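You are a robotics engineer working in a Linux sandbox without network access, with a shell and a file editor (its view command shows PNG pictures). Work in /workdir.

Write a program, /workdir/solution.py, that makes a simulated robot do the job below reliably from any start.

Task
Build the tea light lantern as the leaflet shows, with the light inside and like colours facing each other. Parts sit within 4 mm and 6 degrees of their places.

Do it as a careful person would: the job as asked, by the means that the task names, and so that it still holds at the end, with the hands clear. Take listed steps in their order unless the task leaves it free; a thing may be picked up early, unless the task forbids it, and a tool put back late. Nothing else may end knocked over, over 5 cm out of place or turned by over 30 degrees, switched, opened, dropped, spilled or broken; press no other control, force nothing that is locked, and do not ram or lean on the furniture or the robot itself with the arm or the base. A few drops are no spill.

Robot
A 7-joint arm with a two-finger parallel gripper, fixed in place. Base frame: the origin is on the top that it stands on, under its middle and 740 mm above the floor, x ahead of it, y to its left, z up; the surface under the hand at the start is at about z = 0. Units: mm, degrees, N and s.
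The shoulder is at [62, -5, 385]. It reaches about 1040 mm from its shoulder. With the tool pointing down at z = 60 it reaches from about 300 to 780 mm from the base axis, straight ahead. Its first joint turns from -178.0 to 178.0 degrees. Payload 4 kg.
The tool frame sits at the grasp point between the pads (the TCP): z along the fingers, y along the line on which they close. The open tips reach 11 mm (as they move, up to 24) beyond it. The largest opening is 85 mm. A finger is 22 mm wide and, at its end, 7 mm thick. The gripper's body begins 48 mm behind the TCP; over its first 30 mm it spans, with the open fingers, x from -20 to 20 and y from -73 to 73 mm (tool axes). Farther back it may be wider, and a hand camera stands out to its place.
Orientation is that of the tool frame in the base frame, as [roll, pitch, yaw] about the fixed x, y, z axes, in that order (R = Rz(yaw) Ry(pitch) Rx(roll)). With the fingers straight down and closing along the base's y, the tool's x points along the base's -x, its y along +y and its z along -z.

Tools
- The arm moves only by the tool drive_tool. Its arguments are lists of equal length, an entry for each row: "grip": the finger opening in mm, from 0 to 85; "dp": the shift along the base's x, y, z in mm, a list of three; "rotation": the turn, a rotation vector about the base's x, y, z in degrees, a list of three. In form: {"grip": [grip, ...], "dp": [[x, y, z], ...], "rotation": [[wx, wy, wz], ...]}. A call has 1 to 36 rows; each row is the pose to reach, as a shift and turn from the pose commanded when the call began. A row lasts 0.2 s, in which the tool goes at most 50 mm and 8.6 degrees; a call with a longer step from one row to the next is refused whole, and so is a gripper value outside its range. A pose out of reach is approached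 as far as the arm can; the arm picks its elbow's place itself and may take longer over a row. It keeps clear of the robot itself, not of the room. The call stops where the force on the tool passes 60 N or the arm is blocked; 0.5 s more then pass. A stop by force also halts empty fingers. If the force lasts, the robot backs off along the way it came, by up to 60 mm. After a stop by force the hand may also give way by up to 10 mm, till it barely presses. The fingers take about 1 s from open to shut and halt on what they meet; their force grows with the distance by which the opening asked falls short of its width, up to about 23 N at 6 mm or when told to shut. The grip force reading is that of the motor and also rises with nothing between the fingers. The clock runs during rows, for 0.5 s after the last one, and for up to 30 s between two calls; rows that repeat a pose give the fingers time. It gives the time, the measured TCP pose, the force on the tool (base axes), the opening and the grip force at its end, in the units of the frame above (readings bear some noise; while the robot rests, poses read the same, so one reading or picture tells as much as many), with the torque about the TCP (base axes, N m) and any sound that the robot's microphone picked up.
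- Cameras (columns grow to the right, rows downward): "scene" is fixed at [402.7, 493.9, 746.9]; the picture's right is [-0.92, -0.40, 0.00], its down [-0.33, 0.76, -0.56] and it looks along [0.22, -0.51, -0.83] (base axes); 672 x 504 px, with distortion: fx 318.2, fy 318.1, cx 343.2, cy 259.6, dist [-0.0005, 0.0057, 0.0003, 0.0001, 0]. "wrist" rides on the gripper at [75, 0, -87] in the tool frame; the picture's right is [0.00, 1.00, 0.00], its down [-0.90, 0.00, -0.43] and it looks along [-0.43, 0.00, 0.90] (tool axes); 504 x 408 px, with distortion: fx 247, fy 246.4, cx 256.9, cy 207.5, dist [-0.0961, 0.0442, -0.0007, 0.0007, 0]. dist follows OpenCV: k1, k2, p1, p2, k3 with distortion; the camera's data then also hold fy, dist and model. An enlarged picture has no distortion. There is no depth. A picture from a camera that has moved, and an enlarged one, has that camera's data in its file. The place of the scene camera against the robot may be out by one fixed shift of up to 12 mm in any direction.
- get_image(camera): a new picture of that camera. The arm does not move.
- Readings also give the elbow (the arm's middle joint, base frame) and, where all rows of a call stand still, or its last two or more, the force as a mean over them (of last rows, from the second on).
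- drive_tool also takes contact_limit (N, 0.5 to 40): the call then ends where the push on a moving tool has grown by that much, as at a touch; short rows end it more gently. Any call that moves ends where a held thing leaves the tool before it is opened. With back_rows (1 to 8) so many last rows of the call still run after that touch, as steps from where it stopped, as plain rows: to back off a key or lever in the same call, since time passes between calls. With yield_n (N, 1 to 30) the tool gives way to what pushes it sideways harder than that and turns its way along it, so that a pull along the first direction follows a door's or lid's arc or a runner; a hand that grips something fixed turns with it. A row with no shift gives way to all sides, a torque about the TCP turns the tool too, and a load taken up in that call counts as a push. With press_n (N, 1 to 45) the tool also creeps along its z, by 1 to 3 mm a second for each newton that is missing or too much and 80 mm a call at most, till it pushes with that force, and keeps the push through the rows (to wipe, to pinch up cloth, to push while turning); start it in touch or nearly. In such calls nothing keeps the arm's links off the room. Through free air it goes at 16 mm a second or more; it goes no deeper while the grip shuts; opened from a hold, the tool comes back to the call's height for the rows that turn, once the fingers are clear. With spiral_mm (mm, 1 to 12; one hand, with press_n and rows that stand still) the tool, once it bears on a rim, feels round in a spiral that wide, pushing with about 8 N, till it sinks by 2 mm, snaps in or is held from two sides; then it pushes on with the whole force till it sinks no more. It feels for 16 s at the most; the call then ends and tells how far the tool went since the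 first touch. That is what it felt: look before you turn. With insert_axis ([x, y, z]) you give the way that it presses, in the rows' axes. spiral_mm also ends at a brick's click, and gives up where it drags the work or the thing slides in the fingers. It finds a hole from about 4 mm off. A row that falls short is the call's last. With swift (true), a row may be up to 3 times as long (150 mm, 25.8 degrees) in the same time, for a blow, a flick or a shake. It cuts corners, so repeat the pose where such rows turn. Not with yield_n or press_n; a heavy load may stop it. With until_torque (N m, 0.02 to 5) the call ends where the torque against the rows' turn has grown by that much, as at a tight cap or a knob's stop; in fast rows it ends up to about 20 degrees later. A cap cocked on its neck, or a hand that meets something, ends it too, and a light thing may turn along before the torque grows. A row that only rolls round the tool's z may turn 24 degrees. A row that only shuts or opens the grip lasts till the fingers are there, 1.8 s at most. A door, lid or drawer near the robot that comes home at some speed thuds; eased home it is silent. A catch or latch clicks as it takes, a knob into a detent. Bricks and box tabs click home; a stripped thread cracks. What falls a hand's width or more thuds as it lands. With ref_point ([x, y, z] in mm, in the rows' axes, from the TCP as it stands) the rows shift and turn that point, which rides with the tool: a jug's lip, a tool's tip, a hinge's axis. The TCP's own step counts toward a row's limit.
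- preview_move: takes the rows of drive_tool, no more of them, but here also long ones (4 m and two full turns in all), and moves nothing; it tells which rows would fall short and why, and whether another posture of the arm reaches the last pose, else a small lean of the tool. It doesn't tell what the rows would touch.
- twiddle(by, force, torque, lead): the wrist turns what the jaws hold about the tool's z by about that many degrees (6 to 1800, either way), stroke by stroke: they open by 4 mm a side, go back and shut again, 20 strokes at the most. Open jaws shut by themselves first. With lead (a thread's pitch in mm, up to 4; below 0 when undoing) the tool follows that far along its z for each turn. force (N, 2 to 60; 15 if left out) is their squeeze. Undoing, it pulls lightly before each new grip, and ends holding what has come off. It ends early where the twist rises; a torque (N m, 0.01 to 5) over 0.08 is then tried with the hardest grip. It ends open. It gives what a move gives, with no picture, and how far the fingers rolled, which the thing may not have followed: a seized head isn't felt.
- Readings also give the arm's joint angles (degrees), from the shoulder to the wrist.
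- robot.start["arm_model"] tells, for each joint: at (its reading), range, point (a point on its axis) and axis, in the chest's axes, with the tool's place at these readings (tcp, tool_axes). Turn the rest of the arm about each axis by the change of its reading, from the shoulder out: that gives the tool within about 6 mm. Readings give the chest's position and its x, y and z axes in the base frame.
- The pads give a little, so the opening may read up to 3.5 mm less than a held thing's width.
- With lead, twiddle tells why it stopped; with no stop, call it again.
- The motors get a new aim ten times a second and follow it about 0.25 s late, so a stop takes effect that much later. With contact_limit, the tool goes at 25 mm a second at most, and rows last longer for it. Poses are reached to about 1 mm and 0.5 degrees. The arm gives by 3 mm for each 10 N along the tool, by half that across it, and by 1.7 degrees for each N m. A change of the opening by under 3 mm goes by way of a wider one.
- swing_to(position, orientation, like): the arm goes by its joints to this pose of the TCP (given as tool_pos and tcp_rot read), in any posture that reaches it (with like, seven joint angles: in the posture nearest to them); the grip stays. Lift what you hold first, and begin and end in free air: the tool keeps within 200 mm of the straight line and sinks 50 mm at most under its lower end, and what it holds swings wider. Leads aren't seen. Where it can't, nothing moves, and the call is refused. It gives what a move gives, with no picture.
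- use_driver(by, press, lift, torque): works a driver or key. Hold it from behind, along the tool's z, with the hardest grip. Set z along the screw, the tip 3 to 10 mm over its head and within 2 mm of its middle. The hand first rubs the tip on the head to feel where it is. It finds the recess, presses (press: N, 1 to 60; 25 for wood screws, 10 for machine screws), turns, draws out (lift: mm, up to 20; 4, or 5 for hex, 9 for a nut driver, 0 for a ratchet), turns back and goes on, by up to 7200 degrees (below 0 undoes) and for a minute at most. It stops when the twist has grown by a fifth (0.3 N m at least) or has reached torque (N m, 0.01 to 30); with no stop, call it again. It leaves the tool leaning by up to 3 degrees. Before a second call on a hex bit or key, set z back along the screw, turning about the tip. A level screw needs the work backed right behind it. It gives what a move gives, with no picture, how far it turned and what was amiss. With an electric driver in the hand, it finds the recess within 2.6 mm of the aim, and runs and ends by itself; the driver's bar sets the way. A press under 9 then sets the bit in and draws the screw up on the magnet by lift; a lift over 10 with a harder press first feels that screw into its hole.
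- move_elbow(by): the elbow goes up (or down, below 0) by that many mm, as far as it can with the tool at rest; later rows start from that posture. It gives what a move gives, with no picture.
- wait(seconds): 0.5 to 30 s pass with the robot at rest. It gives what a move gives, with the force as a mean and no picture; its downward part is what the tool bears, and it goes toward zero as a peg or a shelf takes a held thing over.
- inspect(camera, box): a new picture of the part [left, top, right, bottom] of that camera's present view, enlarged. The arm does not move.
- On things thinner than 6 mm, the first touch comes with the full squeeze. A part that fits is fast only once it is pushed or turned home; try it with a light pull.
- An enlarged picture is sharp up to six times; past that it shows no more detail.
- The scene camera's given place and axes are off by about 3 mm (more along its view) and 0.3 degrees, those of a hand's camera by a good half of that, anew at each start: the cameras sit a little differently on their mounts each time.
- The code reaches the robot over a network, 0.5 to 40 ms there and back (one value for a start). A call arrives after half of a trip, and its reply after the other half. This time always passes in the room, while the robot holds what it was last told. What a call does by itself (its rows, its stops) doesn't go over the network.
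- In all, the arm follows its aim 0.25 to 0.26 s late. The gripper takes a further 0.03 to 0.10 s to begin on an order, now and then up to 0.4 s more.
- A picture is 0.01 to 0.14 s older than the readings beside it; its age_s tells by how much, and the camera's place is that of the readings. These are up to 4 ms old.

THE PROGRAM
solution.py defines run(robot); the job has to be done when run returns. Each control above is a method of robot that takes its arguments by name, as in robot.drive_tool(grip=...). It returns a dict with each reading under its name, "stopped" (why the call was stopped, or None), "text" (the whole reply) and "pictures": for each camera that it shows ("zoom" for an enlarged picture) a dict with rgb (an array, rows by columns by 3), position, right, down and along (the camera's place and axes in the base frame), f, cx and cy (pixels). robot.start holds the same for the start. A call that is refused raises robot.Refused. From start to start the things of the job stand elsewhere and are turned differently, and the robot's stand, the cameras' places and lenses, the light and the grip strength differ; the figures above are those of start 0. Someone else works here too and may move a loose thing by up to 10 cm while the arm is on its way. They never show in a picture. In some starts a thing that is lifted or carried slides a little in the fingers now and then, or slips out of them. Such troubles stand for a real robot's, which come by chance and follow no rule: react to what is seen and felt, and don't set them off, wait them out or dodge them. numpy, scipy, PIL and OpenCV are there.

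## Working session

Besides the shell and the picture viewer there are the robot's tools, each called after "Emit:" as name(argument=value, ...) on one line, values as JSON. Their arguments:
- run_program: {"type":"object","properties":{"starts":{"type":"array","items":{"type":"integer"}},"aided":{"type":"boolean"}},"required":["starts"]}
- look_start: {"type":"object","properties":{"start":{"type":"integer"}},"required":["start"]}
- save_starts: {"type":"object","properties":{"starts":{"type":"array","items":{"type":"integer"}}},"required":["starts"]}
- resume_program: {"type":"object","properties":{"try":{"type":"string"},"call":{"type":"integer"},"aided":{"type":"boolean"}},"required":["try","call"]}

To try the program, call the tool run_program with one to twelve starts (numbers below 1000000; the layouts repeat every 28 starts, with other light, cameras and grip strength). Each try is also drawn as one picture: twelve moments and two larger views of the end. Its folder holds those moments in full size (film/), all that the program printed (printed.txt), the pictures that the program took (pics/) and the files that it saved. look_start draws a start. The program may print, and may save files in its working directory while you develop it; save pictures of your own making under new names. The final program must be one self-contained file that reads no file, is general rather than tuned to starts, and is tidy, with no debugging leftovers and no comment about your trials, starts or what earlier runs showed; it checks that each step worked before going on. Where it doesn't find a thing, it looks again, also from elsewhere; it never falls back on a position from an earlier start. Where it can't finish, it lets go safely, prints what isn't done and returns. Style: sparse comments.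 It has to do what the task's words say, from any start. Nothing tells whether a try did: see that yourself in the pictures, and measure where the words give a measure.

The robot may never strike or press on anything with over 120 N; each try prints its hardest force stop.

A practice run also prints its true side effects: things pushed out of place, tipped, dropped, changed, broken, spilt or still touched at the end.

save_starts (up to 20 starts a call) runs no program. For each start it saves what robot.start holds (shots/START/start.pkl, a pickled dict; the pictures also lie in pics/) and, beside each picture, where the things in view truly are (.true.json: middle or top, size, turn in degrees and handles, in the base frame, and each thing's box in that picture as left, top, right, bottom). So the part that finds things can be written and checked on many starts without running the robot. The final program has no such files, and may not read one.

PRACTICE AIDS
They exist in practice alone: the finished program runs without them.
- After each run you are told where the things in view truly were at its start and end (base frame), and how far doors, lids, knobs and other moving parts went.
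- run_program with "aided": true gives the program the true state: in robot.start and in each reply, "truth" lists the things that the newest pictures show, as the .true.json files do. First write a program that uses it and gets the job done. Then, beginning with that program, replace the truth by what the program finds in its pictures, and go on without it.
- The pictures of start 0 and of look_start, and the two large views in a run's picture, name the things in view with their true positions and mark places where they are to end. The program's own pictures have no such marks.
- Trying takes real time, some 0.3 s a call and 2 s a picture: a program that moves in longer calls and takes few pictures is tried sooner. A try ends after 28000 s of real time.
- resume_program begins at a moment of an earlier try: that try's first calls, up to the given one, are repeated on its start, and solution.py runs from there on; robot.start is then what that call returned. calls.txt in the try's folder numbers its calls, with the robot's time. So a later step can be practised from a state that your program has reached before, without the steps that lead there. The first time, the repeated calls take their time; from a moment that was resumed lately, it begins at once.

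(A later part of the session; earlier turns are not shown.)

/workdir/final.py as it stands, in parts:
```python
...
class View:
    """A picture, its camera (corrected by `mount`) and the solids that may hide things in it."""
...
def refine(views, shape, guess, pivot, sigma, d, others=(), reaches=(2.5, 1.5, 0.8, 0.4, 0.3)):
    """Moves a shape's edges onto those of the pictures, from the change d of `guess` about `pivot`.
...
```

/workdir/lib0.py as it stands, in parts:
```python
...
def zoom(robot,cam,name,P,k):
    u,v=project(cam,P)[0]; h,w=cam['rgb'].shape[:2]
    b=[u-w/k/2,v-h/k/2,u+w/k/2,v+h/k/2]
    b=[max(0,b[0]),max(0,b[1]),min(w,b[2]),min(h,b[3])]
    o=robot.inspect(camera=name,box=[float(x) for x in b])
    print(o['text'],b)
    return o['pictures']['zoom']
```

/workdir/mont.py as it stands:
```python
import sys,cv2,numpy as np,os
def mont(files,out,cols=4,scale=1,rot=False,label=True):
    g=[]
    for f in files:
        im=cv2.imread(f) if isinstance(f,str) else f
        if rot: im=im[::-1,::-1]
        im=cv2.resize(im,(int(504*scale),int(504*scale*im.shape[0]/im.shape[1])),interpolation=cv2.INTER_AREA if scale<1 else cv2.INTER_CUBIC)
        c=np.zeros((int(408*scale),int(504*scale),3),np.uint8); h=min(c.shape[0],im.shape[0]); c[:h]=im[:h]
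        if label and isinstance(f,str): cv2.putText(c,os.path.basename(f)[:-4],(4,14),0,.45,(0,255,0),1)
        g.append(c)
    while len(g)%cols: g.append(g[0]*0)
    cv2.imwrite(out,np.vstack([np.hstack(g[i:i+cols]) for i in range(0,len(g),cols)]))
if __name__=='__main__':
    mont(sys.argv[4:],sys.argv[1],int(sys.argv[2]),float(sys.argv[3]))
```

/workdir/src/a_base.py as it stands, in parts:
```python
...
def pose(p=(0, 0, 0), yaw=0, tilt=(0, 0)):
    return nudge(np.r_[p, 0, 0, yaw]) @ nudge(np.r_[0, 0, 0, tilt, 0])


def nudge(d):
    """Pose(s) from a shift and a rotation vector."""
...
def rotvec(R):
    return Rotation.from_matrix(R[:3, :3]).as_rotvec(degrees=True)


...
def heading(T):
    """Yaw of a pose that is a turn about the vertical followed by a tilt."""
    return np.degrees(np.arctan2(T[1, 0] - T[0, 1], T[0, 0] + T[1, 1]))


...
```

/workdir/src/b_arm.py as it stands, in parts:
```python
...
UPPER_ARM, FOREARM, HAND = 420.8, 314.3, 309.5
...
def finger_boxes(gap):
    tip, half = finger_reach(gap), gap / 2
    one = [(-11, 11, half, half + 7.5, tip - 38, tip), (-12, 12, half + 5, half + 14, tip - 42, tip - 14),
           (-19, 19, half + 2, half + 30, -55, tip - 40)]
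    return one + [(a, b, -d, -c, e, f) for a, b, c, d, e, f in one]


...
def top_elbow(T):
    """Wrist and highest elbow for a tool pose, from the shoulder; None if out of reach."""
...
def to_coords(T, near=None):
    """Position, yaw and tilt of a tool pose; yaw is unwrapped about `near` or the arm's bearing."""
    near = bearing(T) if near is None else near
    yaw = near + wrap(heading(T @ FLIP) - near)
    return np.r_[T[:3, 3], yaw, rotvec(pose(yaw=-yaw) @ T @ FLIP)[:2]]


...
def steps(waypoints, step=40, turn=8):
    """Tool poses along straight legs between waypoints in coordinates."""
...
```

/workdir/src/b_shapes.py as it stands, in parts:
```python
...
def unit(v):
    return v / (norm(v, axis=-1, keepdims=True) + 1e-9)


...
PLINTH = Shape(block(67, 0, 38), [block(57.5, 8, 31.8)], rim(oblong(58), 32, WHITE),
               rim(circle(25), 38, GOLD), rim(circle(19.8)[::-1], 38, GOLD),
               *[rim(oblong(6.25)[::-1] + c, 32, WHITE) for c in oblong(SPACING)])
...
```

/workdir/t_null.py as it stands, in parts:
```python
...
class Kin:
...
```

```bash
cd /workdir; grep -v "^    [0-9]" runs/012_start0/printed.txt | grep -v "^# \(carry\|lower\|take\|seated\|approach\)" | cut -c1-170 | head -150; grep STOP runs/012_start{0,8,9}/printed.txt | cut -c1-200
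```

```text
# find_kit None
# confirm_kit 7.1
  @0 7.1 plinth confirm_kit<g q 1.00 [497.88 265.84  20.67] yaw -179.9 tilt 0.0 moved [ 1.88 -1.16 -2.33] ERR [-2.12  0.84 -2.33] 0.0 0
# calibrate 7.1
# kit [499.81 265.24   0.78] 179.42090604011898 [-0.43  2.28 -3.07  0.21 -0.38  0.63]
# read_panels 29.9
# search roof 32.6
  @1 34.7 roof see<<genexpr> q 1.00 [755.55 366.63  33.23] yaw 33.0 tilt 0.1 moved [-6.26 -4.62  0.23] ERR [ 0.55 -2.37  0.23] -56.0 0
# search tea light 34.7
  @2 39.2 tea light see<<genexpr> q 0.84 [124.95 328.45  20.72] yaw 0.0 tilt 0.1 moved [-3.86  2.2  -2.28] ERR [0.95 3.45 1.72] -51.0 0
# fit tea light 39.2
  @3 49.3 tea light see<approach q 0.95 [124.08 324.65  19.47] yaw 0.0 tilt 0.6 moved [-0.85 -3.8  -1.26] ERR [ 0.08 -0.35  0.47] -51.0 0
  @4 60.8 tea light see<approach q 0.98 [123.9  324.82  19.84] yaw 0.0 tilt 0.4 moved [-0.27  0.01  0.37] ERR [-0.1  -0.18  0.84] -51.0 0
# grasp [123.92 324.94  28.33  75.     0.     0.  ] [499.81 265.24  60.27  29.42   0.     0.  ]
  @5 66.5 tea light gauge<take q 0.91 [124.23 325.41  63.97] yaw -0.1 tilt 0.6 moved [-0.11 -0.28  0.04] ERR [0.23 0.41 0.97] -51.0 0
# FALSE carry
# put_back 69.7
  @6 75.7 tea light see<approach q 0.05 [127.78 323.85  20.18] yaw 0.0 tilt 2.7 moved [ 3.87 -1.09  0.34] ERR [-41.22   5.85  -3.82] -60.0 21
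# search tea light 75.7
  @7 78.3 tea light see<<genexpr> q 0.98 [168.68 317.44  24.17] yaw 0.0 tilt 21.3 moved [1.77 0.49 1.17] ERR [-0.32 -0.56  0.17] -60.0 21
  @8 85.1 tea light see<approach q 1.00 [168.26 318.07  24.63] yaw -0.0 tilt 21.4 moved [-0.42  0.63  0.46] ERR [-0.74  0.07  0.63] -60.0 21
  @9 92.1 tea light see<approach q 0.99 [168.29 317.51  24.74] yaw -0.1 tilt 21.3 moved [ 0.03 -0.56  0.11] ERR [-0.71 -0.49  0.74] -60.0 21
# grasp [165.21 317.5   32.66  29.93 -10.59 -18.43] [499.81 265.24  60.27  29.42   0.     0.  ]
  @10 97.7 tea light gauge<take q 0.90 [169.13 318.13  69.6 ] yaw -0.1 tilt 20.1 moved [ 0.11  0.23 -0.5 ] ERR [0.13 0.13 0.6 ] -60.0 21
  @11 106.8 tea light gauge<carry q 0.83 [496.49 266.24  86.63] yaw -0.3 tilt 0.5 moved [-0.13 -0.01  0.83] ERR [-0.51  0.24  0.63] -58.0 1
  @12 115.7 tea light gauge<lower q 0.69 [499.8  265.    51.57] yaw -0.6 tilt 0.6 moved [ 0.19 -0.24 -0.66] ERR [-0.2  -0.    0.57] -58.0 0
  @13 118.9 plinth see_plinth<seated q 0.97 [499.96 265.24  23.74] yaw 179.4 tilt 0.0 moved [ 0.15 -0.   -0.04] ERR [-0.04  0.24  0.74] 0.0 0
  @14 118.9 tea light see<seated q 0.98 [499.96 265.18  51.64] yaw -0.6 tilt 0.5 moved [ 0.   -0.06 -0.1 ] ERR [-0.04  0.18  0.64] -58.0 0
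# fit post 118.9
  @15 123.3 post see<approach q 0.93 [375.   235.44  70.29] yaw 179.4 tilt 0.1 moved [ 0.48 -1.06  0.02] ERR [-0.    0.44  0.29] -180.0 0
  @16 128.6 post see<approach q 0.93 [374.77 235.38  70.38] yaw 179.1 tilt 0.1 moved [-0.22 -0.06  0.09] ERR [-0.23  0.38  0.38] -180.0 0
# grasp [374.79 235.3  107.88  -0.93   0.12   0.03] [542.38 306.82 111.74  -0.57   0.    -0.  ]
  @17 132.9 post gauge<take q 0.90 [378.06 235.67 114.75] yaw 179.1 tilt 2.0 moved [ 1.97  0.21 -0.04] ERR [2.06 0.67 0.75] 179.0 0
  @18 136.0 post gauge<carry q 1.00 [537.27 308.79 118.98] yaw 179.5 tilt 2.1 moved [-2.1  -0.28 -0.12] ERR [-0.73 -0.21  0.98] -180.0 2
  @19 147.7 post gauge<lower q 1.00 [542.38 307.74  74.04] yaw 179.5 tilt 0.1 moved [-0.51  0.16  0.18] ERR [-0.62  0.74  0.04] -180.0 0
  @20 150.4 plinth see_plinth<seated q 0.98 [499.96 265.87  23.71] yaw 179.2 tilt 0.0 moved [-0.01  0.63 -0.03] ERR [-0.04  0.87  0.71] 0.0 0
  @21 150.4 post see<seated q 1.00 [542.41 307.54  74.05] yaw 179.4 tilt 0.1 moved [-0.1   0.23 -0.17] ERR [-0.59  0.54  0.05] -180.0 0
# fit post 150.4
  @22 153.2 post see<approach q 0.92 [321.87 235.4   70.31] yaw 179.3 tilt 0.1 moved [ 0.36 -1.64  0.03] ERR [-0.13  0.4   0.31] -180.0 0
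  @23 163.2 post see<approach q 0.85 [321.54 235.08  70.28] yaw 179.3 tilt 0.3 moved [-0.34 -0.32 -0.03] ERR [-0.46  0.08  0.28] -180.0 0
# grasp [321.38 235.04 107.78  -0.67   0.06  -0.25] [458.51 308.42 111.71  89.24  -0.    -0.  ]
  @24 168.5 post gauge<take q 0.96 [320.39 235.25 115.66] yaw 179.1 tilt 0.1 moved [-0.08  0.15 -0.42] ERR [-0.61  0.25  0.66] 179.0 0
  @25 174.3 post gauge<carry q 0.94 [457.17 311.39 118.44] yaw -90.7 tilt 0.3 moved [ 0.25  0.13 -0.22] ERR [ 0.17 -0.61  0.44] -90.0 0
  @26 183.9 post gauge<lower q 0.97 [457.59 309.57  90.96] yaw -90.8 tilt 0.2 moved [-0.54  0.08  0.32] ERR [-0.41 -0.43 -0.04] -90.0 1
  @27 185.7 post gauge<lower q 0.95 [457.93 309.34  90.52] yaw -90.8 tilt 0.3 moved [-0.1   0.2  -0.04] ERR [-0.07  0.34  0.52] -90.0 1
  @28 187.1 post gauge<lower q 0.98 [457.18 308.58  96.42] yaw -90.9 tilt 0.5 moved [ 0.25 -0.36  0.1 ] ERR [ 0.18 -0.42  0.42] -90.0 1
  @29 193.2 post gauge<lower q 0.96 [458.9  308.17  73.98] yaw -90.9 tilt 0.4 moved [ 0.22  0.32 -0.03] ERR [-0.1   0.17 -0.02] -90.0 1
  @30 196.3 plinth see_plinth<seated q 0.84 [500.35 265.59  23.68] yaw 179.2 tilt 0.0 moved [ 0.39 -0.28 -0.03] ERR [0.35 0.59 0.68] 0.0 0
  @31 196.3 post see<seated q 0.99 [458.8  307.92  73.82] yaw -90.8 tilt 0.3 moved [-0.15 -0.25 -0.37] ERR [-0.2  -0.08 -0.18] -90.0 0
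# fit post 196.3
  @32 200.8 post see<approach q 1.00 [215.64 235.48  70.33] yaw 179.4 tilt 0.1 moved [ 0.12 -2.64  0.05] ERR [-0.36  0.48  0.33] 180.0 0
  @33 208.1 post see<approach q 0.96 [215.22 235.39  70.07] yaw 179.3 tilt 0.2 moved [-0.42 -0.09 -0.26] ERR [-0.78  0.39  0.07] 180.0 0
# grasp [215.13 235.32 107.57  -0.73   0.1   -0.14] [541.75 222.99 111.68 -90.81   0.     0.  ]
  @34 212.6 post gauge<take q 0.99 [215.57 234.85 114.98] yaw 179.1 tilt 0.3 moved [-0.35 -0.02 -0.79] ERR [-1.43 -0.15 -0.02] 180.0 0
  @35 220.0 post gauge<carry q 0.86 [537.98 224.56 118.9 ] yaw 89.7 tilt 0.4 moved [-0.17  0.19  0.52] ERR [-0.02  1.56  0.9 ] 90.0 0
  @36 225.8 post gauge<lower q 0.94 [542.02 223.2   74.1 ] yaw 89.1 tilt 0.7 moved [-0.03 -0.19 -0.09] ERR [0.02 0.2  0.1 ] 90.0 1
  @37 229.0 plinth see_plinth<seated q 1.00 [500.49 266.14  23.71] yaw 179.1 tilt 0.0 moved [0.14 0.55 0.03] ERR [0.49 1.14 0.71] 0.0 0
  @38 229.0 post see<seated q 1.00 [541.91 223.68  74.03] yaw 89.0 tilt 0.1 moved [ 0.08  0.19 -0.18] ERR [-0.09  0.68  0.03] 90.0 0
# fit post 229.0
  @39 237.9 post see<approach q 0.99 [268.72 235.91  70.19] yaw 179.3 tilt 0.9 moved [ 0.2  -1.67 -0.08] ERR [-0.28  0.91  0.19] -180.0 0
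  @40 245.1 post see<approach q 0.99 [268.83 235.08  69.99] yaw 179.4 tilt 0.4 moved [ 0.11 -0.83 -0.2 ] ERR [-0.17  0.08 -0.01] -180.0 0
# grasp [268.87 234.83 107.49  89.36   0.06  -0.37] [457.84 224.79 111.71 -90.89   0.     0.  ]
  @41 249.6 post gauge<take q 0.93 [269.74 234.9  114.91] yaw 179.3 tilt 0.4 moved [ 0.01 -0.29  0.21] ERR [-0.26 -0.1   0.91] 180.0 0
  @42 259.4 post gauge<carry q 0.85 [453.9  226.45 118.1 ] yaw -0.5 tilt 0.6 moved [-0.36  0.65 -1.51] ERR [-0.1   0.45  1.1 ] 0.0 1
  @43 268.0 post gauge<lower q 0.95 [458.   224.07  74.55] yaw -1.3 tilt 0.3 moved [ 0.08 -0.68  0.45] ERR [0.   0.07 0.55] -1.0 0
  @44 271.1 plinth see_plinth<seated q 0.87 [500.38 265.48  23.71] yaw 179.2 tilt 0.0 moved [-0.11 -0.66 -0.  ] ERR [0.38 0.48 0.71] 0.0 0
  @45 271.1 post see<seated q 1.00 [457.87 224.68  73.89] yaw -1.4 tilt 0.1 moved [ 0.11  0.58 -0.32] ERR [-0.13  0.68 -0.11] -1.0 0
# fit red panel 271.1
  @46 279.3 red see<approach q 0.89 [724.68 230.07  58.78] yaw -90.6 tilt 0.4 moved [0.23 2.1  0.5 ] ERR [-0.32  0.07  0.78] 90.0 0
  @47 284.5 red see<approach q 1.00 [724.81 230.09  58.34] yaw -90.6 tilt 0.1 moved [ 0.14  0.02 -0.44] ERR [-0.19  0.09  0.34] 90.0 0
# grasp [724.86 230.11  87.84  89.42   0.1   -4.95] [499.76 223.48 111.71  -0.84   0.    -5.  ]
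  @48 289.7 red gauge<take q 0.97 [724.81 231.13 103.63] yaw -91.1 tilt 0.2 moved [-0.04  0.25  0.39] ERR [-0.19  0.13  0.63] 89.0 0
  @49 294.8 red gauge<carry q 0.99 [496.01 226.26 210.52] yaw 179.5 tilt 0.3 moved [-0.51  0.31 -0.1 ] ERR [0.01 0.26 1.52] 0.0 1
  @50 306.7 red gauge<lower q 0.96 [499.79 223.62  83.37] yaw 179.2 tilt 0.6 moved [ 0.43 -0.04  0.65] ERR [-0.21  0.62  1.37] 0.0 0
  @51 309.4 plinth see_plinth<seated q 0.95 [500.53 266.01  23.72] yaw 179.1 tilt 0.0 moved [0.15 0.53 0.01] ERR [0.53 1.01 0.72] 0.0 0
  @52 309.4 red see<seated q 1.00 [500.13 223.97  86.01] yaw 179.0 tilt 0.9 moved [ 0.27 -0.04  3.79] ERR [1.13 0.97 4.01] 0.0 0
# FALSE seated
  @53 310.8 red see<approach q 1.00 [500.14 223.64  86.01] yaw 179.0 tilt 0.9 moved [ 0.01 -0.34 -0.  ] ERR [1.14 0.64 4.01] 0.0 0
  @54 316.9 red see<approach q 1.00 [500.31 223.78  83.5 ] yaw 179.0 tilt 0.2 moved [ 0.17  0.14 -2.5 ] ERR [1.31 0.78 1.5 ] 0.0 0
# grasp [500.4  223.7  113.    -1.     0.15   0.17] [499.86 224.01 111.72  -0.9    0.    -0.  ]
  @55 322.1 red gauge<take q 0.91 [500.89 223.13 102.44] yaw 178.8 tilt 1.3 moved [  0.78   0.02 -25.56] ERR [-0.11  0.13  1.44] -1.0 0
# FALSE take
# put_back 322.1
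  @56 322.1 red gauge<carry q 0.92 [500.87 223.22 102.44] yaw 178.7 tilt 1.0 moved [-0.02  0.09 -0.  ] ERR [-0.13  0.22  1.44] -1.0 0
  @57 327.0 red gauge<lower q 0.94 [501.36 223.8   84.14] yaw 179.0 tilt 0.5 moved [0.13 0.07 0.8 ] ERR [ 0.36 -0.2   2.14] -1.0 1
  @58 331.2 red see<approach q 1.00 [500.32 223.93  86.16] yaw 178.7 tilt 0.9 moved [-1.04  0.13  2.01] ERR [ 0.32 -0.07  4.16] -1.0 0
  @59 338.2 red see<approach q 1.00 [500.28 223.95  83.63] yaw 178.7 tilt 0.2 moved [-0.04  0.02 -2.53] ERR [ 0.28 -0.05  1.63] -1.0 0
# grasp [500.36 223.98 113.13  -1.27  -0.06   0.15] [499.86 224.01 111.72  -0.9    0.    -0.  ]
  @60 344.3 red gauge<take q 1.00 [500.89 224.49 129.72] yaw 178.2 tilt 1.4 moved [ 0.52  0.18 -0.11] ERR [1.89 0.49 1.72] -1.0 0
  @61 346.3 red gauge<carry q 1.00 [494.76 225.2  209.88] yaw 179.6 tilt 1.0 moved [-1.56  0.15 -0.94] ERR [-0.24  0.2   0.88] 0.0 1
  @62 357.1 red gauge<lower q 1.00 [501.25 223.23  83.31] yaw 179.1 tilt 0.3 moved [ 0.4  -0.13  0.76] ERR [0.25 0.23 1.31] 0.0 0
  @63 360.1 plinth see_plinth<seated q 0.95 [500.44 265.52  23.71] yaw 178.9 tilt 0.0 moved [-0.09 -0.5  -0.01] ERR [0.44 0.52 0.71] 0.0 0
  @64 360.1 red see<seated q 1.00 [500.26 223.52  82.69] yaw 178.9 tilt 0.2 moved [0.62 0.   0.48] ERR [-0.74  0.52  0.69] 0.0 0
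# fit red panel 360.1
  @65 365.6 red see<approach q 0.94 [624.82 229.99  58.39] yaw -90.7 tilt 0.2 moved [0.37 1.01 0.11] ERR [-0.18 -0.01  0.39] 90.0 0
  @66 372.7 red see<approach q 1.00 [624.58 230.32  58.47] yaw -90.6 tilt 0.1 moved [-0.24  0.33  0.08] ERR [-0.42  0.32  0.47] 90.0 0
# grasp [624.54 230.31  87.97  89.43  -0.07  -0.03] [501.22 307.5  111.71  -1.09   0.    -0.  ]
  @67 377.0 red gauge<take q 0.96 [625.6  231.89 104.1 ] yaw -91.0 tilt 0.1 moved [ 0.    0.27 -0.07] ERR [-0.4   0.89  1.1 ] 89.0 0
  @68 382.9 red gauge<carry q 0.97 [497.25 308.61 210.18] yaw 179.2 tilt 0.4 moved [-0.98  0.25 -0.32] ERR [-0.75  0.61  1.18] 0.0 0
  @69 396.5 red gauge<lower q 0.98 [502.11 307.75  82.91] yaw 178.6 tilt 0.5 moved [0.67 0.04 0.43] ERR [0.11 0.75 0.91] -1.0 1
  @70 399.7 plinth see_plinth<seated q 0.79 [499.56 265.51  23.73] yaw 179.0 tilt 0.0 moved [-0.87 -0.01  0.02] ERR [-0.44  0.51  0.73] 0.0 0
  @71 399.7 red see<seated q 1.00 [501.06 307.6   83.46] yaw 178.6 tilt 0.4 moved [0.74 0.1  1.23] ERR [0.06 0.6  1.46] -1.0 0
# fit blue panel 399.7
  @72 403.9 blue see<approach q 0.93 [674.83 229.93  58.02] yaw -90.7 tilt 0.2 moved [ 0.38  1.46 -0.26] ERR [-0.17 -0.07  0.02] 90.0 0
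  @73 409.0 blue see<approach q 0.96 [674.71 230.36  58.55] yaw -90.6 tilt 0.2 moved [-0.11  0.43  0.53] ERR [-0.29  0.36  0.55] 90.0 0
# grasp [674.8  230.37  88.05  89.4    0.16   0.01] [541.55 264.74 111.73  88.96  -0.01  -0.  ]
  @74 413.4 blue gauge<take q 1.00 [674.69 231.33 102.77] yaw -91.0 tilt 0.2 moved [ 0.05 -0.23  0.42] ERR [-0.31  0.33  1.77] 89.0 0
  @75 415.9 blue gauge<carry q 1.00 [537.5  265.9  211.72] yaw -90.7 tilt 0.4 moved [ 0.1  -0.17 -0.75] ERR [ 0.5  -0.1   0.72] 90.0 0
  @76 430.6 blue gauge<lower q 0.98 [541.18 264.56  83.  ] yaw -91.2 tilt 0.6 moved [-0.26  0.01  0.59] ERR [0.18 0.56 1.  ] 89.0 0
  @77 433.3 plinth see_plinth<seated q 0.85 [499.76 265.9   23.73] yaw 178.9 tilt 0.0 moved [0.19 0.39 0.  ] ERR [-0.24  0.9   0.73] -1.0 0
  @78 433.3 blue see<seated q 1.00 [541.24 264.18  84.1 ] yaw -90.9 tilt 0.5 moved [-0.51 -0.9   1.87] ERR [0.24 0.18 2.1 ] 90.0 0
# fit blue panel 433.3
  @79 442.5 blue see<approach q 0.97 [774.36 228.77  59.89] yaw -90.6 tilt 0.4 moved [-0.08  1.31  1.61] ERR [-0.64 -1.23  1.89] 90.0 0
  @80 452.2 blue see<approach q 0.98 [774.82 229.12  58.73] yaw -90.6 tilt 0.4 moved [ 0.46  0.35 -1.15] ERR [-0.18 -0.88  0.73] 90.0 0
# grasp [774.93 229.28  88.23 -90.62  -0.23  24.68] [457.75 266.7  111.72  88.89  -0.01  25.  ]
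  @81 456.5 blue gauge<take q 0.99 [774.96 229.69 103.07] yaw -90.7 tilt 0.5 moved [-0.34  0.27  0.24] ERR [-0.04 -0.31  1.07] 90.0 0
  @82 466.1 blue gauge<carry q 1.00 [454.95 266.27 209.41] yaw 89.2 tilt 0.7 moved [-0.39  0.31 -0.46] ERR [-0.05  1.27  1.41] -90.0 1
  @83 478.7 blue gauge<lower q 0.96 [457.12 266.37  83.96] yaw 88.8 tilt 1.2 moved [0.15 0.4  1.66] ERR [0.12 1.37 2.96] -91.0 0
  @84 481.8 plinth see_plinth<seated q 0.55 [500.41 265.28  23.73] yaw 178.9 tilt 0.0 moved [ 0.66 -0.62 -0.  ] ERR [0.41 0.28 0.73] -1.0 0
  @85 481.8 blue see<seated q 1.00 [457.82 266.47  84.34] yaw 89.0 tilt 0.9 moved [-0.6   0.39  2.12] ERR [0.82 1.47 2.34] -91.0 0
# fit roof 481.8
  @86 484.6 roof see<approach q 1.00 [754.28 369.81  33.2 ] yaw 32.9 tilt 0.5 moved [-1.27  3.18 -0.03] ERR [-0.72  0.81  0.2 ] -56.0 0
  @87 492.0 roof see<approach q 1.00 [754.56 369.26  33.36] yaw 33.0 tilt 0.7 moved [ 0.28 -0.54  0.16] ERR [-0.44  0.26  0.36] -56.0 0
# grasp [753.44 367.67  66.3   47.95   0.41 -20.51] [498.81 264.87 182.68  13.9    0.   -20.01]
  @88 497.1 roof gauge<take q 0.98 [753.46 369.58  77.84] yaw 32.9 tilt 0.7 moved [-0.69  0.02  0.08] ERR [-0.54 -0.42  0.84] -56.0 0
  @89 500.9 roof gauge<carry q 0.98 [499.76 266.43 184.31] yaw -0.0 tilt 0.4 moved [-0.41 -0.12 -2.01] ERR [-1.24  0.43  0.31] -89.0 1
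  @90 510.9 roof gauge<lower q 0.99 [500.71 266.02 150.2 ] yaw -1.1 tilt 0.3 moved [ 0.23  0.18 -0.12] ERR [-0.29  0.02  0.2 ] -90.0 1
  @91 513.7 plinth see_plinth<seated q 0.00 [500.41 265.28  23.73] yaw 178.9 tilt 0.0 moved [ 0. -0.  0.] ERR [0.41 0.28 0.73] -1.0 0
  @92 513.7 roof see<seated q 0.97 [500.69 266.59 149.45] yaw -0.8 tilt 1.2 moved [ 0.29  1.32 -0.27] ERR [-0.31  0.59  0.45] -90.0 0
The lantern is built.
# leave 513.7



















runs/012_start0/printed.txt:    69.7 travel [343.8 289.4 105.7] err [0. 0. 0.] F [-0.5, -0.4, 0.3] g 30.7  [ 33  43 -17 114  26  27   5] el [301 151 693] STOP stopped in row 9: the held thing left the
runs/012_start0/printed.txt:    115.7 follow [503.7  264.09  61.3 ] err [-3.6   1.11  0.  ] F [-0.6, -0.1, 0.0] g 38.0 4 [ 20  56 -18  93  26  35 -23] el [388 113 622] STOP stopped in row 9: the force
runs/012_start0/printed.txt:    147.7 follow [545.53 305.58 112.5 ] err [-3.13  1.92  0.  ] F [-0.8, -0.6, 0.2] g 17.9 7 [ 30  54  -4  79   5  47 -36] el [356 164 634] STOP stopped in row 4: the force
runs/012_start0/printed.txt:    183.9 follow [461.14 307.25 128.5 ] err [-3.24  2.55  0.  ] F [-0.2, -0.7, 1.5] g 18.1 4 [ 30  47 -13  94  14  41  40] el [325 149 674] STOP stopped in row 6: the force
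runs/012_start0/printed.txt:    185.7 follow [461.14 307.25 128.1 ] err [-2.74  2.05  0.  ] F [0.4, -0.6, 0.2] g 18.1 7 [ 30  47 -13  94  14  41  40] el [328 150 675] STOP stopped in row 4: the force 
runs/012_start0/printed.txt:    193.2 follow [462.18 306.62 111.5 ] err [-3.28  1.48  0.  ] F [0.1, -0.3, 0.6] g 18.1 7 [ 30  48 -12  94  15  39  40] el [334 151 664] STOP stopped in row 4: the force 
runs/012_start0/printed.txt:    306.7 follow [502.79 221.79 113.  ] err [-2.99  1.51  0.  ] F [-0.8, -0.5, 1.0] g 5.2 7 [ 23  45  -7 102  16  30 -42] el [337 114 679] STOP stopped in row 20: the force
runs/012_start0/printed.txt:    357.1 follow [504.24 221.69 112.9 ] err [-1.94  1.21  0.  ] F [-0.9, -0.6, 1.2] g 5.4 7 [ 20  48  -9  95  10  38 -35] el [352 104 668] STOP stopped in row 20: the force
runs/012_start0/printed.txt:    430.6 follow [542.9  264.47 112.2 ] err [-1.5   0.73  0.  ] F [0.5, -0.3, 0.5] g 5.1 7 [ 18  54 -19  83  21  47  45] el [383 102 636] STOP stopped in row 20: the force 
runs/012_start8/printed.txt:    83.9 follow [ 185.38 -451.75   61.5 ] err [0.52 0.15 0.  ] F [-0.1, 0.5, 0.0] g 38.1 4 [-71  51   5 102  -7  28 -10] el [ 160 -308  649] STOP stopped in row 7: the forc
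runs/012_start8/printed.txt:    272.2 follow [ 227.13 -449.38  111.2 ] err [-0.53 -0.12  0.  ] F [0.5, 1.1, 0.5] g 5.1 7 [-66  46   5 100  -6  35 -15] el [ 177 -278  677] STOP stopped in row 20: the f
runs/012_start8/printed.txt:    318.3 follow [ 142.54 -450.36  111.  ] err [-1.14 -0.14  0.  ] F [0.7, 0.6, 0.7] g 5.2 7 [-78  44   3 105  -4  31  -6] el [ 114 -286  689] STOP stopped in row 20: the f
runs/012_start8/printed.txt:    390.1 follow [ 186.53 -407.33  110.8 ] err [-0.43 -0.17  0.  ] F [0.0, -0.6, 1.2] g 5.2 7 [-72  44  -9 106  27  37  43] el [ 147 -279  686] STOP stopped in row 20: the 
runs/012_start9/printed.txt:    88.7 follow [550.33 234.6   61.8 ] err [-0.13  0.3   0.  ] F [-0.5, 0.2, 0.3] g 38.0 4 [ 25  54  -1  91   2  30 -13] el [371 140 632] STOP stopped in row 8: the force o
runs/012_start9/printed.txt:    230.0 follow [507.4  194.17 112.9 ] err [ 0.8  -0.47  0.  ] F [0.3, -0.5, -0.1] g 17.9 7 [ 44  43  19 121   0  -3 -32] el [272 196 690] STOP stopped in row 4: the force
runs/012_start9/printed.txt:    262.1 follow [549.78 277.48 112.3 ] err [ 0.52 -0.68  0.  ] F [-0.4, -0.6, 0.6] g 5.2 7 [ 28  53  -2  81   2  46 -32] el [358 154 641] STOP stopped in row 20: the force
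runs/012_start9/printed.txt:    359.9 follow [590.29 236.2  113.2 ] err [ 0.61 -0.5   0.  ] F [-0.1, -0.6, 0.5] g 5.1 7 [ 17  56 -14  76  15  50  55] el [395  96 624] STOP stopped in row 20: the force
runs/012_start9/printed.txt:    379.3 travel [501.4 217.5 229. ] err [0. 0. 0.] F [0.2, 0.5, 0.0] g 12.1  [27 35  1 92  0 53  5] el [276 106 730] STOP stopped in row 10: the held thing left the tool; 
```

```bash
cd /workdir; grep -n -B12 -A12 "379.3 travel" runs/012_start9/printed.txt | cut -c1-260; grep -n -B3 -A6 "69.7 travel" runs/012_start0/printed.txt | cut -c1-260; ls runs/012_start0/pics | head -24; cat runs/012_start0/pics/$(ls runs/012_start0/pics | grep zoom | grep json | head -1); cat t_null.py | head -50
```

```text
334-    366.0 travel [319.5  150.88 151.17] err [ 0.3  -1.38 -1.27] F [0.09, -0.34, -0.1] g 44.7  [ 29  28  -2 133   3  19   6] el [237  89 757]  
335-  @69 366.0 roof see<approach q 1.00 [318.96 149.92  33.57] yaw 9.2 tilt 0.2 moved [-0.53 -1.02 -0.59] ERR [-0.04 -0.08  0.57] 9.0 0
336-    368.5 follow [318.33 151.29 116.86] err [ 0.17 -1.49 -0.86] F [0.5, -0.1, -0.4] g 44.7 5 [ 29  34  -1 134   3  11   6] el [268 113 733]  
337-    371.2 follow [318.52 151.3   68.86] err [ 0.98 -0.4   0.54] F [-0.5, 0.5, -0.6] g 44.7 5 [ 30  43   0 135   3   2   6] el [313 138 692]  
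338-  @70 371.2 roof see<approach q 1.00 [319.18 149.77  33.24] yaw 9.1 tilt 0.2 moved [ 0.23 -0.15 -0.33] ERR [ 0.18 -0.23  0.24] 9.0 0
339-    372.5 follow [318.11 150.13  64.71] err [0.59 0.07 0.39] F [-0.5, 0.1, 0.0] g 44.7 5 [ 30  44   0 135   3   1   6] el [314 139 687]  
340-# grasp [319.1  149.73  65.25  39.13  -0.04  -0.16] [549.31 234.87 181.13  29.76  -0.     0.  ]
341-# take roof 372.5
342-    374.6 grip [318.11 150.13  64.71] err [-0.11 -0.43  0.59] F [0.02, -0.01, 0.16] g 20.1  [ 30  44   0 135   3   1   6] el [314 139 687]  
343-    376.3 follow [318.11 150.13 109.71] err [ 0.39 -1.03  0.59] F [-0.8, 0.2, 0.4] g 20.1  [ 29  35  -1 135   3  10   6] el [274 113 730]  
344-  @71 376.3 roof gauge<take q 0.98 [318.51 149.07  77.96] yaw 9.1 tilt 0.3 moved [-0.8  -0.54 -0.28] ERR [-0.49  0.07 -0.04] 9.0 0
345-# carry 376.3
346:    379.3 travel [501.4 217.5 229. ] err [0. 0. 0.] F [0.2, 0.5, 0.0] g 12.1  [27 35  1 92  0 53  5] el [276 106 730] STOP stopped in row 10: the held thing left the tool; the command ['heard: thud']
347-# FALSE carry
348-# put_back 379.3
349-    380.6 grip [501.4 217.5 229. ] err [-0.4  0.1  0. ] F [-0.17, -0.02, 0.16] g 36.3  [27 35  1 92  0 53  5] el [276 106 730]  
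350-    381.9 follow [501.4 217.5 309. ] err [-2.1  0.   1.2] F [0.7, 0.4, 0.1] g 36.3  [27 29  1 86  0 65  5] el [246  91 752]  
351-# approach roof 381.9
352-    384.3 travel [319.1  149.73 150.25] err [-0.6  -0.23  0.45] F [-0.2, 0.4, -0.9] g 44.9  [ 28  28  -2 133   3  19   7] el [236  87 755]  
353-  @72 384.3 roof see<approach q 0.22 [325.12 154.36  32.93] yaw 12.1 tilt 0.6 moved [ 5.94  4.59 -0.31] ERR [-44.88  -7.64  -5.07] 11.0 8
354-# search roof 384.3
355-    387.0 travel [319.25 149.8  260.  ] err [-0.75 -0.9   0.6 ] F [0.3, 0.2, -0.5] g 44.9  [ 12  12 -20 125   6  44  54] el [146  13 798]  
356-  @73 387.0 roof see<<genexpr> q 0.99 [369.78 161.13  37.57] yaw 10.5 tilt 7.5 moved [-1.47  1.33  4.57] ERR [-0.22 -0.87 -0.43] 11.0 8
357-    392.6 travel [369.56 156.95 154.3 ] err [-0.66 -0.25 -1.  ] F [0.1, -0.3, 0.2] g 44.9  [ 15  30  -7 128 -10  20  13] el [263  48 750]  
358-    393.3 travel [369.56 156.95 154.3 ] err [-0.86 -0.25 -0.5 ] F [0.33, -0.19, 0.13] g 44.9  [ 15  30  -7 128  -9  20  13] el [261  48 751]  
46-    66.5 follow [123.37 324.94  73.86] err [ 0.93  0.56 -0.66] F [-0.1, -0.2, -0.8] g 38.2  [ 75  43  -5 129  23   9 -26] el [141 275 693]  
47-  @5 66.5 tea light gauge<take q 0.91 [124.23 325.41  63.97] yaw -0.1 tilt 0.6 moved [-0.11 -0.28  0.04] ERR [0.23 0.41 0.97] -51.0 0
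48-# carry 66.5
49:    69.7 travel [343.8 289.4 105.7] err [0. 0. 0.] F [-0.5, -0.4, 0.3] g 30.7  [ 33  43 -17 114  26  27   5] el [301 151 693] STOP stopped in row 9: the held thing left the tool; the commande 
50-# FALSE carry
51-# put_back 69.7
52-    71.1 grip [343.8 289.4 105.7] err [-3.5  1.6 -0.4] F [0.03, 0.0, 0.06] g 54.4  [ 34  43 -17 114  26  27   4] el [301 153 694]  
53-    72.4 follow [343.8 289.4 185.7] err [-3.4  2.   0.1] F [0.1, 0.3, 1.3] g 54.4  [ 29  34 -24 111  21  39  10] el [263 105 736]  
54-# approach tea light 72.4
55-    75.7 travel [123.92 324.94 113.33] err [-2.52 -0.54  0.97] F [-0.5, -0.4, 0.1] g 60.5  [ 70  37 -12 128  24  17 -27] el [150 234 722]  
000_scene.json
000_scene.png
000_wrist.json
000_wrist.png
003_scene.json
003_scene.png
005_wrist.json
005_wrist.png
006_zoom.json
006_zoom.png
007_zoom.json
007_zoom.png
010_zoom.json
010_zoom.png
013_zoom.json
013_zoom.png
018_zoom.json
018_zoom.png
023_zoom.json
023_zoom.png
029_zoom.json
029_zoom.png
032_zoom.json
032_zoom.png
{"position": [504.2, 181.0, 437.6], "right": [-1.0, -0.0018, 0.0008], "down": [-0.0012, 0.9041, 0.4273], "along": [-0.0015, 0.4273, -0.9041], "f": 1193.7, "cx": 229.6, "cy": 499.3, "age_s": 0.042}import re,pickle,numpy as np
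from scipy.spatial.transform import Rotation as Rot
np.set_printoptions(precision=2,suppress=True,linewidth=200)
class Kin:
    def __init__(s,m):
        s.q0=np.array(m['at']); s.p=np.array(m['point']); s.a=np.array(m['axis']); s.a/=np.linalg.norm(s.a,axis=1)[:,None]
        s.T=np.eye(4); s.T[:3,:3]=np.array(m['tool_axes']).T; s.T[:3,3]=m['tcp']
    def fk(s,q):
        M=np.eye(4); P=[];A=[]
        for p,a,d in zip(s.p,s.a,q-s.q0):
            P.append(M[:3,:3]@p+M[:3,3]);A.append(M[:3,:3]@a)
            R=Rot.from_rotvec(a*d,degrees=True).as_matrix(); X=np.eye(4);X[:3,:3]=R;X[:3,3]=p-R@p; M=M@X
        T=M@s.T; P=np.array(P);A=np.array(A)
        J=np.vstack([np.cross(A,T[:3,3]-P).T/1000,A.T])
        return T,J,P
def joints(path):
    Q=[]
    for l in open(path):
        m=re.findall(r'\[((?:\s*-?\d+\.\s*){7})\]',l)
        if m: Q.append([float(x) for x in m[0].split()])
    return np.array(Q)
if __name__=='__main__':
  for run,st in (('008_start0',0),('008_start15',15),('008_start17',17),('008_start27',27),('008_start8',8),('009_start1',1),('007_start4',4)):
    s=pickle.load(open(f'shots/{st}/start.pkl','rb')); k=Kin(s['arm_model']); Q=joints(f'runs/{run}/printed.txt')
    N=[]
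    for q in Q:
        T,J,P=k.fk(q); n=np.linalg.svd(J)[2][-1]; N.append(n*np.sign(n[2]))
    N=np.array(N)
    e=(N*(Q-k.q0)).sum(1)
    # regress free reference
    ref=np.linalg.lstsq(N,(N*Q).sum(1),rcond=None)[0]; e2=(N*(Q-ref)).sum(1)
    dq=np.diff(Q,axis=0); big=np.linalg.norm(dq,axis=1)>15
    nm=(N[1:]+N[:-1])/2
    print(run,len(Q),k.q0,'null off start rms',e.std(),e.mean(),'free ref',ref,e2.std(),'null part of big steps',((nm*dq).sum(1)[big]).std(),np.linalg.norm(dq,axis=1)[big].mean())
```

```bash
cd /workdir; cat > t10.py <<'E'
from dev import *
import json
def load(f):
    j=json.load(open(f)); j={k:(np.array(v) if isinstance(v,list) else v) for k,v in j.items()}; j['rgb']=cv2.imread(f[:-4]+'png')[:,:,::-1]; return j
for run,K in (('012_start0',pose((500,265,0),180)),('012_start1',pose((550,185,0),0)),('012_start8',pose((185,-450,0),-90)),('012_start9',pose((550,235,0),0))):
    F=sorted(glob.glob(f'runs/{run}/pics/*zoom.json'))[1:7]
    w=load(f'runs/{run}/pics/000_wrist.json'); s=pickle.load(open('shots/%s/start.pkl'%run[9:],'rb')); A=np.eye(4); A[:3,:3]=Rotation.from_euler('xyz',s['tcp_rot'],degrees=True).as_matrix(); A[:3,3]=s['tool_pos']; C=inv(A)@View(w).given
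    V=[View(load(f)) for f in F]
    for v in V: v.screens=[(v.given@inv(C),b) for b in finger_boxes(85)+[(-20,10,-45,45,-90,-52)]]
    for sg in ([5,5,.3,.1,.1,2, 2,2,2,.3,.3,.3],[5,5,.3,.1,.1,.01, 2,2,2,.3,.3,.3],[5,5,3,.1,.1,2, 4,4,4,1,1,1]):
        d,e,f=refine(V,PLINTH,K,K,np.array(sg),np.zeros(12),reaches=(5,4,3,2,1,.5,.3,.3,.3))
        print(run,d,'%.3f'%e)
        T=K@nudge(d[:6])
        print('   ',np.array([refine([v],PLINTH,T,T,np.array([2,2,2,.01,.01,1]),np.zeros(6))[0][[0,1,2,5]] for v in V]).ravel())
E
python t10.py
```

```text
012_start0 [ 0.19 -0.24  0.78  0.   -0.   -0.58 -0.43  2.28 -3.07  0.21 -0.38  0.63] 0.652
    [-0.06  0.    0.06 -0.    0.1  -0.01 -0.12  0.    0.05  0.15 -0.04 -0.04 -0.05 -0.11  0.04  0.01  0.07  0.1  -0.28  0.02 -0.04 -0.07  0.07  0.01]
012_start0 [ 0.16 -0.3   0.24  0.02 -0.01 -0.   -1.04  1.99 -2.58  0.19 -0.18  0.13] 0.638
    [-0.05  0.01  0.07 -0.04  0.12 -0.05 -0.11 -0.03  0.01  0.23 -0.13 -0.08 -0.1  -0.43  0.12 -0.04  0.1   0.17 -0.27 -0.02 -0.01 -0.03  0.07 -0.02]
012_start0 [ 0.2  -0.19  1.19  0.02 -0.01 -0.74 -0.22  2.48 -3.48  0.22 -0.45  0.78] 0.653
    [-0.05  0.01  0.09 -0.    0.08 -0.   -0.09 -0.   -0.01  0.1  -0.02 -0.05 -0.01 -0.    0.05  0.01  0.08  0.02 -0.25  0.01 -0.04 -0.08  0.1   0.01]
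012_start1 [ 0.13  0.02  0.03  0.02 -0.08 -0.17  0.57 -1.2   0.97  0.   -0.26 -0.02] 0.647
    [ 0.    0.03  0.08 -0.02  0.09  0.19  0.01  0.01 -0.12 -0.09 -0.14  0.1  -0.01 -0.03  0.11 -0.01 -0.01 -0.02 -0.12 -0.01  0.02 -0.01 -0.02 -0.  ]
012_start1 [ 0.14  0.02  0.01  0.03 -0.08 -0.    0.34 -1.19  1.01  0.   -0.19 -0.16] 0.646
    [-0.    0.02  0.07 -0.04  0.06  0.21 -0.02 -0.   -0.09 -0.12 -0.17  0.08  0.    0.04  0.13 -0.02 -0.03 -0.04 -0.13 -0.02  0.    0.02 -0.05 -0.01]
012_start1 [ 0.13  0.02  0.04  0.02 -0.08 -0.18  0.59 -1.2   0.96  0.   -0.27 -0.01] 0.647
    [-0.    0.03  0.08 -0.02  0.09  0.19  0.01  0.01 -0.12 -0.09 -0.14  0.09 -0.01 -0.03  0.11 -0.01 -0.01 -0.01 -0.12 -0.01  0.02 -0.01 -0.02 -0.  ]
012_start8 [ 0.21 -0.05 -0.19 -0.01 -0.03 -0.09  1.01 -1.26 -3.55  0.   -0.07 -0.03] 0.631
    [ 0.04 -0.03  0.18 -0.01  0.08 -0.08  0.11  0.02  0.02  0.1  -0.09 -0.04  0.01 -0.01  0.23  0.01 -0.03 -0.01 -0.   -0.02 -0.15 -0.01  0.11 -0.  ]
012_start8 [ 0.22 -0.05 -0.21 -0.   -0.03 -0.    0.9  -1.28 -3.51 -0.   -0.03 -0.11] 0.631
    [ 0.03 -0.04  0.18 -0.01  0.06 -0.07  0.08  0.01  0.03  0.08 -0.11 -0.04  0.02  0.03  0.22  0.01 -0.03 -0.02 -0.01 -0.02 -0.16 -0.    0.1  -0.01]
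012_start8 [ 0.22 -0.05 -0.24 -0.   -0.03 -0.09  1.01 -1.28 -3.51  0.   -0.06 -0.03] 0.631
    [ 0.04 -0.03  0.19 -0.01  0.08 -0.09  0.11  0.02  0.01  0.1  -0.08 -0.04  0.01  0.01  0.23  0.01 -0.03 -0.01 -0.   -0.01 -0.15 -0.02  0.11 -0.  ]
012_start9 [-0.11 -0.25  0.07 -0.05 -0.04 -0.17  0.87 -0.98 -1.62  0.21 -0.06  0.35] 0.594
    [ 0.01 -0.04  0.04 -0.01  0.07 -0.13 -0.32  0.03 -0.03  0.   -0.04 -0.   -0.1   0.03  0.43 -0.01  0.03  0.01 -0.25  0.02 -0.04  0.15  0.04  0.02]
012_start9 [-0.11 -0.25  0.04 -0.04 -0.02 -0.    0.64 -0.92 -1.54  0.23  0.01  0.21] 0.593
    [ 0.01 -0.06 -0.   -0.02  0.03 -0.1  -0.35  0.02 -0.04 -0.01 -0.1  -0.02 -0.1   0.11  0.43 -0.03  0.02 -0.02 -0.27  0.01 -0.08  0.22 -0.01  0.01]
012_start9 [-0.11 -0.25  0.13 -0.05 -0.04 -0.23  0.95 -0.97 -1.7   0.21 -0.09  0.4 ] 0.594
    [ 0.01 -0.03  0.05 -0.    0.08 -0.15 -0.26  0.03 -0.03  0.01 -0.02 -0.   -0.11 -0.01  0.44 -0.01  0.03  0.03 -0.22  0.02 -0.03  0.13  0.05  0.03]
```

```bash
cd /workdir; cat > t11.py <<'E'
from dev import *
from t_null import Kin
s=pickle.load(open('shots/1/start.pkl','rb')); m=s['arm_model']; print(m['range'],m['at'],np.array(m['point']).round(1),np.array(m['axis']).round(3),m['tcp'])
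k=Kin(m); CH=pose(s['chest position'])
def fk(q):
    T,J,P=k.fk(np.array(q,float)); return CH@T,J,P+CH[:3,3]
def step(q,T):
    for _ in range(3):
        A,J,P=fk(q); e=np.r_[(T[:3,3]-A[:3,3])/1000,np.radians(rotvec(T[:3,:3]@A[:3,:3].T))]
        q=q+np.degrees(np.linalg.pinv(J)@e)
    return q
def canon(T):
    wrist,elbow=top_elbow(T); f=(wrist-elbow)/FOREARM; n=unit(np.array([-wrist[1],wrist[0],0])); b=np.cross(n,f)
    R=np.eye(4); R[:3,:3]=np.array([b,n,f])@T[:3,:3]
    return np.degrees([np.arctan2(R[1,2],R[0,2]),np.arccos(R[2,2]),np.arcsin(R[0,2])]),heading(R)
if __name__=='__main__':
    for q in ([10,50,0,90,30,40,20],[10,50,0,90,-60,30,100],[-30,50,0,90,0,30,-120]):
        print(q,canon(fk(q)[0]),fk(q)[2][3])
    q=np.array([-7,73,-16,53,-26,50,94.]); a=to_coords(fk(q)[0]); print(a)
    b=np.array([543,181,94,29.8,0,-35]); 
    for T in steps([a,np.r_[a[:2],112,a[3:]],np.r_[b[:2],112,a[3:]],np.r_[b[:2],112,b[3:]]],20,4):
        q=step(q,T); print(T[:3,3].round(),q.round(),fk(q)[2][3].round(),canon(T))
E
python t11.py
```

```text
[[-175.0, 175.0], [-126.0, 126.0], [-175.0, 175.0], [2.0, 145.0], [-175.0, 175.0], [-117.0, 117.0], [-175.0, 175.0]] [-26.06, 38.6, -61.55, 87.27, 34.63, 74.91, 140.6] [[  60.     0.  -128.3]
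 [  57.6   -4.8    0. ]
 [ 172.7  -68.2  164.5]
 [ 288.  -121.2  332.4]
 [ 441.1   11.1  281.8]
 [ 520.    76.1  254.3]
 [ 520.    76.3   86.8]] [[ 0.    0.    1.  ]
 [ 0.44  0.9   0.  ]
 [-0.56  0.27 -0.78]
 [-0.41  0.73  0.55]
 [-0.75 -0.61  0.26]
 [-0.63  0.77 -0.  ]
 [-0.   -0.    1.  ]] [520.1, 76.3, -55.2]
[10, 50, 0, 90, 30, 40, 20] (array([-30.01,  40.02,  33.84]), np.float64(130.1688475310706)) [378.32  50.86 655.42]
[10, 50, 0, 90, -60, 30, 100] (array([59.94, 29.95, 14.48]), np.float64(140.14207010938313)) [378.32  50.86 655.42]
[-30, 50, 0, 90, 0, 30, -120] (array([-0.06, 29.99, 29.99]), np.float64(-59.84405541571782)) [ 336.41 -165.61  655.42]
[762.25 164.89  84.85  74.69   0.41 -35.71]
[762. 165.  98.] [ -7.  72. -16.  53. -26.  51.  93.] [455. -54. 519.] (array([43.66, 55.2 , 36.45]), np.float64(122.55978747836276))
[762. 165. 112.] [ -7.  70. -16.  54. -26.  52.  93.] [452. -53. 528.] (array([43.16, 55.97, 37.19]), np.float64(122.94357722384531))
[742. 166. 112.] [ -8.  68. -17.  60. -26.  48.  94.] [445. -59. 545.] (array([45.17, 53.04, 34.29]), np.float64(121.59897653279636))
[722. 168. 112.] [ -9.  66. -18.  66. -27.  44.  96.] [438. -65. 559.] (array([47.3 , 50.42, 31.52]), np.float64(120.40711699200965))
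[702. 169. 112.] [-10.  64. -19.  72. -28.  41.  98.] [430. -71. 572.] (array([49.56, 48.06, 28.85]), np.float64(119.3276102655281))
[683. 171. 112.] [-11.  62. -20.  77. -28.  38.  99.] [423. -77. 582.] (array([51.98, 45.91, 26.25]), np.float64(118.33453586192219))
[663. 172. 112.] [-12.  61. -22.  82. -29.  35. 101.] [417. -83. 592.] (array([54.58, 43.94, 23.71]), np.float64(117.41009491864))
[643. 174. 112.] [-13.  60. -23.  87. -30.  31. 102.] [410. -89. 600.] (array([57.37, 42.14, 21.21]), np.float64(116.5414325326884))
[623. 175. 112.] [-15.  58. -25.  91. -31.  28. 104.] [404. -96. 607.] (array([60.38, 40.51, 18.73]), np.float64(115.71888639634892))
[603. 177. 112.] [-16.  58. -26.  95. -32.  25. 106.] [ 398. -103.  613.] (array([63.61, 39.04, 16.26]), np.float64(114.93494812937081))
[583. 178. 112.] [-17.  57. -28. 100. -32.  22. 107.] [ 392. -111.  618.] (array([67.08, 37.74, 13.79]), np.float64(114.18360935633217))
[563. 180. 112.] [-19.  56. -30. 104. -33.  19. 108.] [ 387. -119.  621.] (array([70.81, 36.61, 11.3 ]), np.float64(113.45992769042326))
[543. 181. 112.] [-21.  56. -32. 108. -34.  15. 110.] [ 382. -128.  623.] (array([74.81, 35.66,  8.79]), np.float64(112.75972325869006))
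[543. 181. 112.] [-22.  56. -34. 110. -36.  11. 109.] [ 380. -133.  623.] (array([80.63, 33.78,  5.19]), np.float64(116.32522612873879))
[543. 181. 112.] [-23.  56. -36. 112. -38.   6. 108.] [ 379. -139.  621.] (array([86.98, 32.11,  1.6 ]), np.float64(120.03135039250355))
[543. 181. 112.] [-24.  57. -39. 114. -40.   1. 107.] [ 379. -146.  617.] (array([93.84, 30.7 , -1.96]), np.float64(123.89091246796964))
[543. 181. 112.] [-25.  58. -42. 116. -41.  -4. 106.] [ 379. -154.  612.] (array([101.15,  29.56,  -5.48]), np.float64(127.91574127873314))
[543. 181. 112.] [-25.  59. -45. 118. -42. -10. 104.] [ 381. -160.  605.] (array([108.82,  28.7 ,  -8.91]), np.float64(132.11598276173245))
[543. 181. 112.] [-26.  60. -47. 119. -43. -15. 102.] [ 383. -166.  597.] (array([116.72,  28.11, -12.23]), np.float64(136.49923601664798))
[543. 181. 112.] [-26.  62. -50. 121. -43. -21.  99.] [ 386. -169.  590.] (array([124.71,  27.78, -15.39]), np.float64(141.06954249249057))
[543. 181. 112.] [-26.  63. -52. 122. -44. -26.  96.] [ 390. -170.  583.] (array([132.67,  27.65, -18.33]), np.float64(145.82628743883498))
[543. 181. 112.] [-26.  64. -54. 123. -44. -31.  92.] [ 395. -169.  576.] (array([140.5 ,  27.68, -21.01]), np.float64(150.7631209010776))
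[543. 181. 112.] [-25.  64. -55. 124. -44. -36.  89.] [ 400. -165.  571.] (array([148.13,  27.81, -23.34]), np.float64(155.86705558125686))
[543. 181. 112.] [-23.  65. -56. 125. -45. -40.  85.] [ 405. -159.  567.] (array([155.56,  27.97, -25.28]), np.float64(161.11793545910032))
[543. 181. 112.] [-22.  66. -57. 126. -45. -45.  81.] [ 410. -151.  563.] (array([162.81,  28.11, -26.75]), np.float64(166.48847158754512))
```

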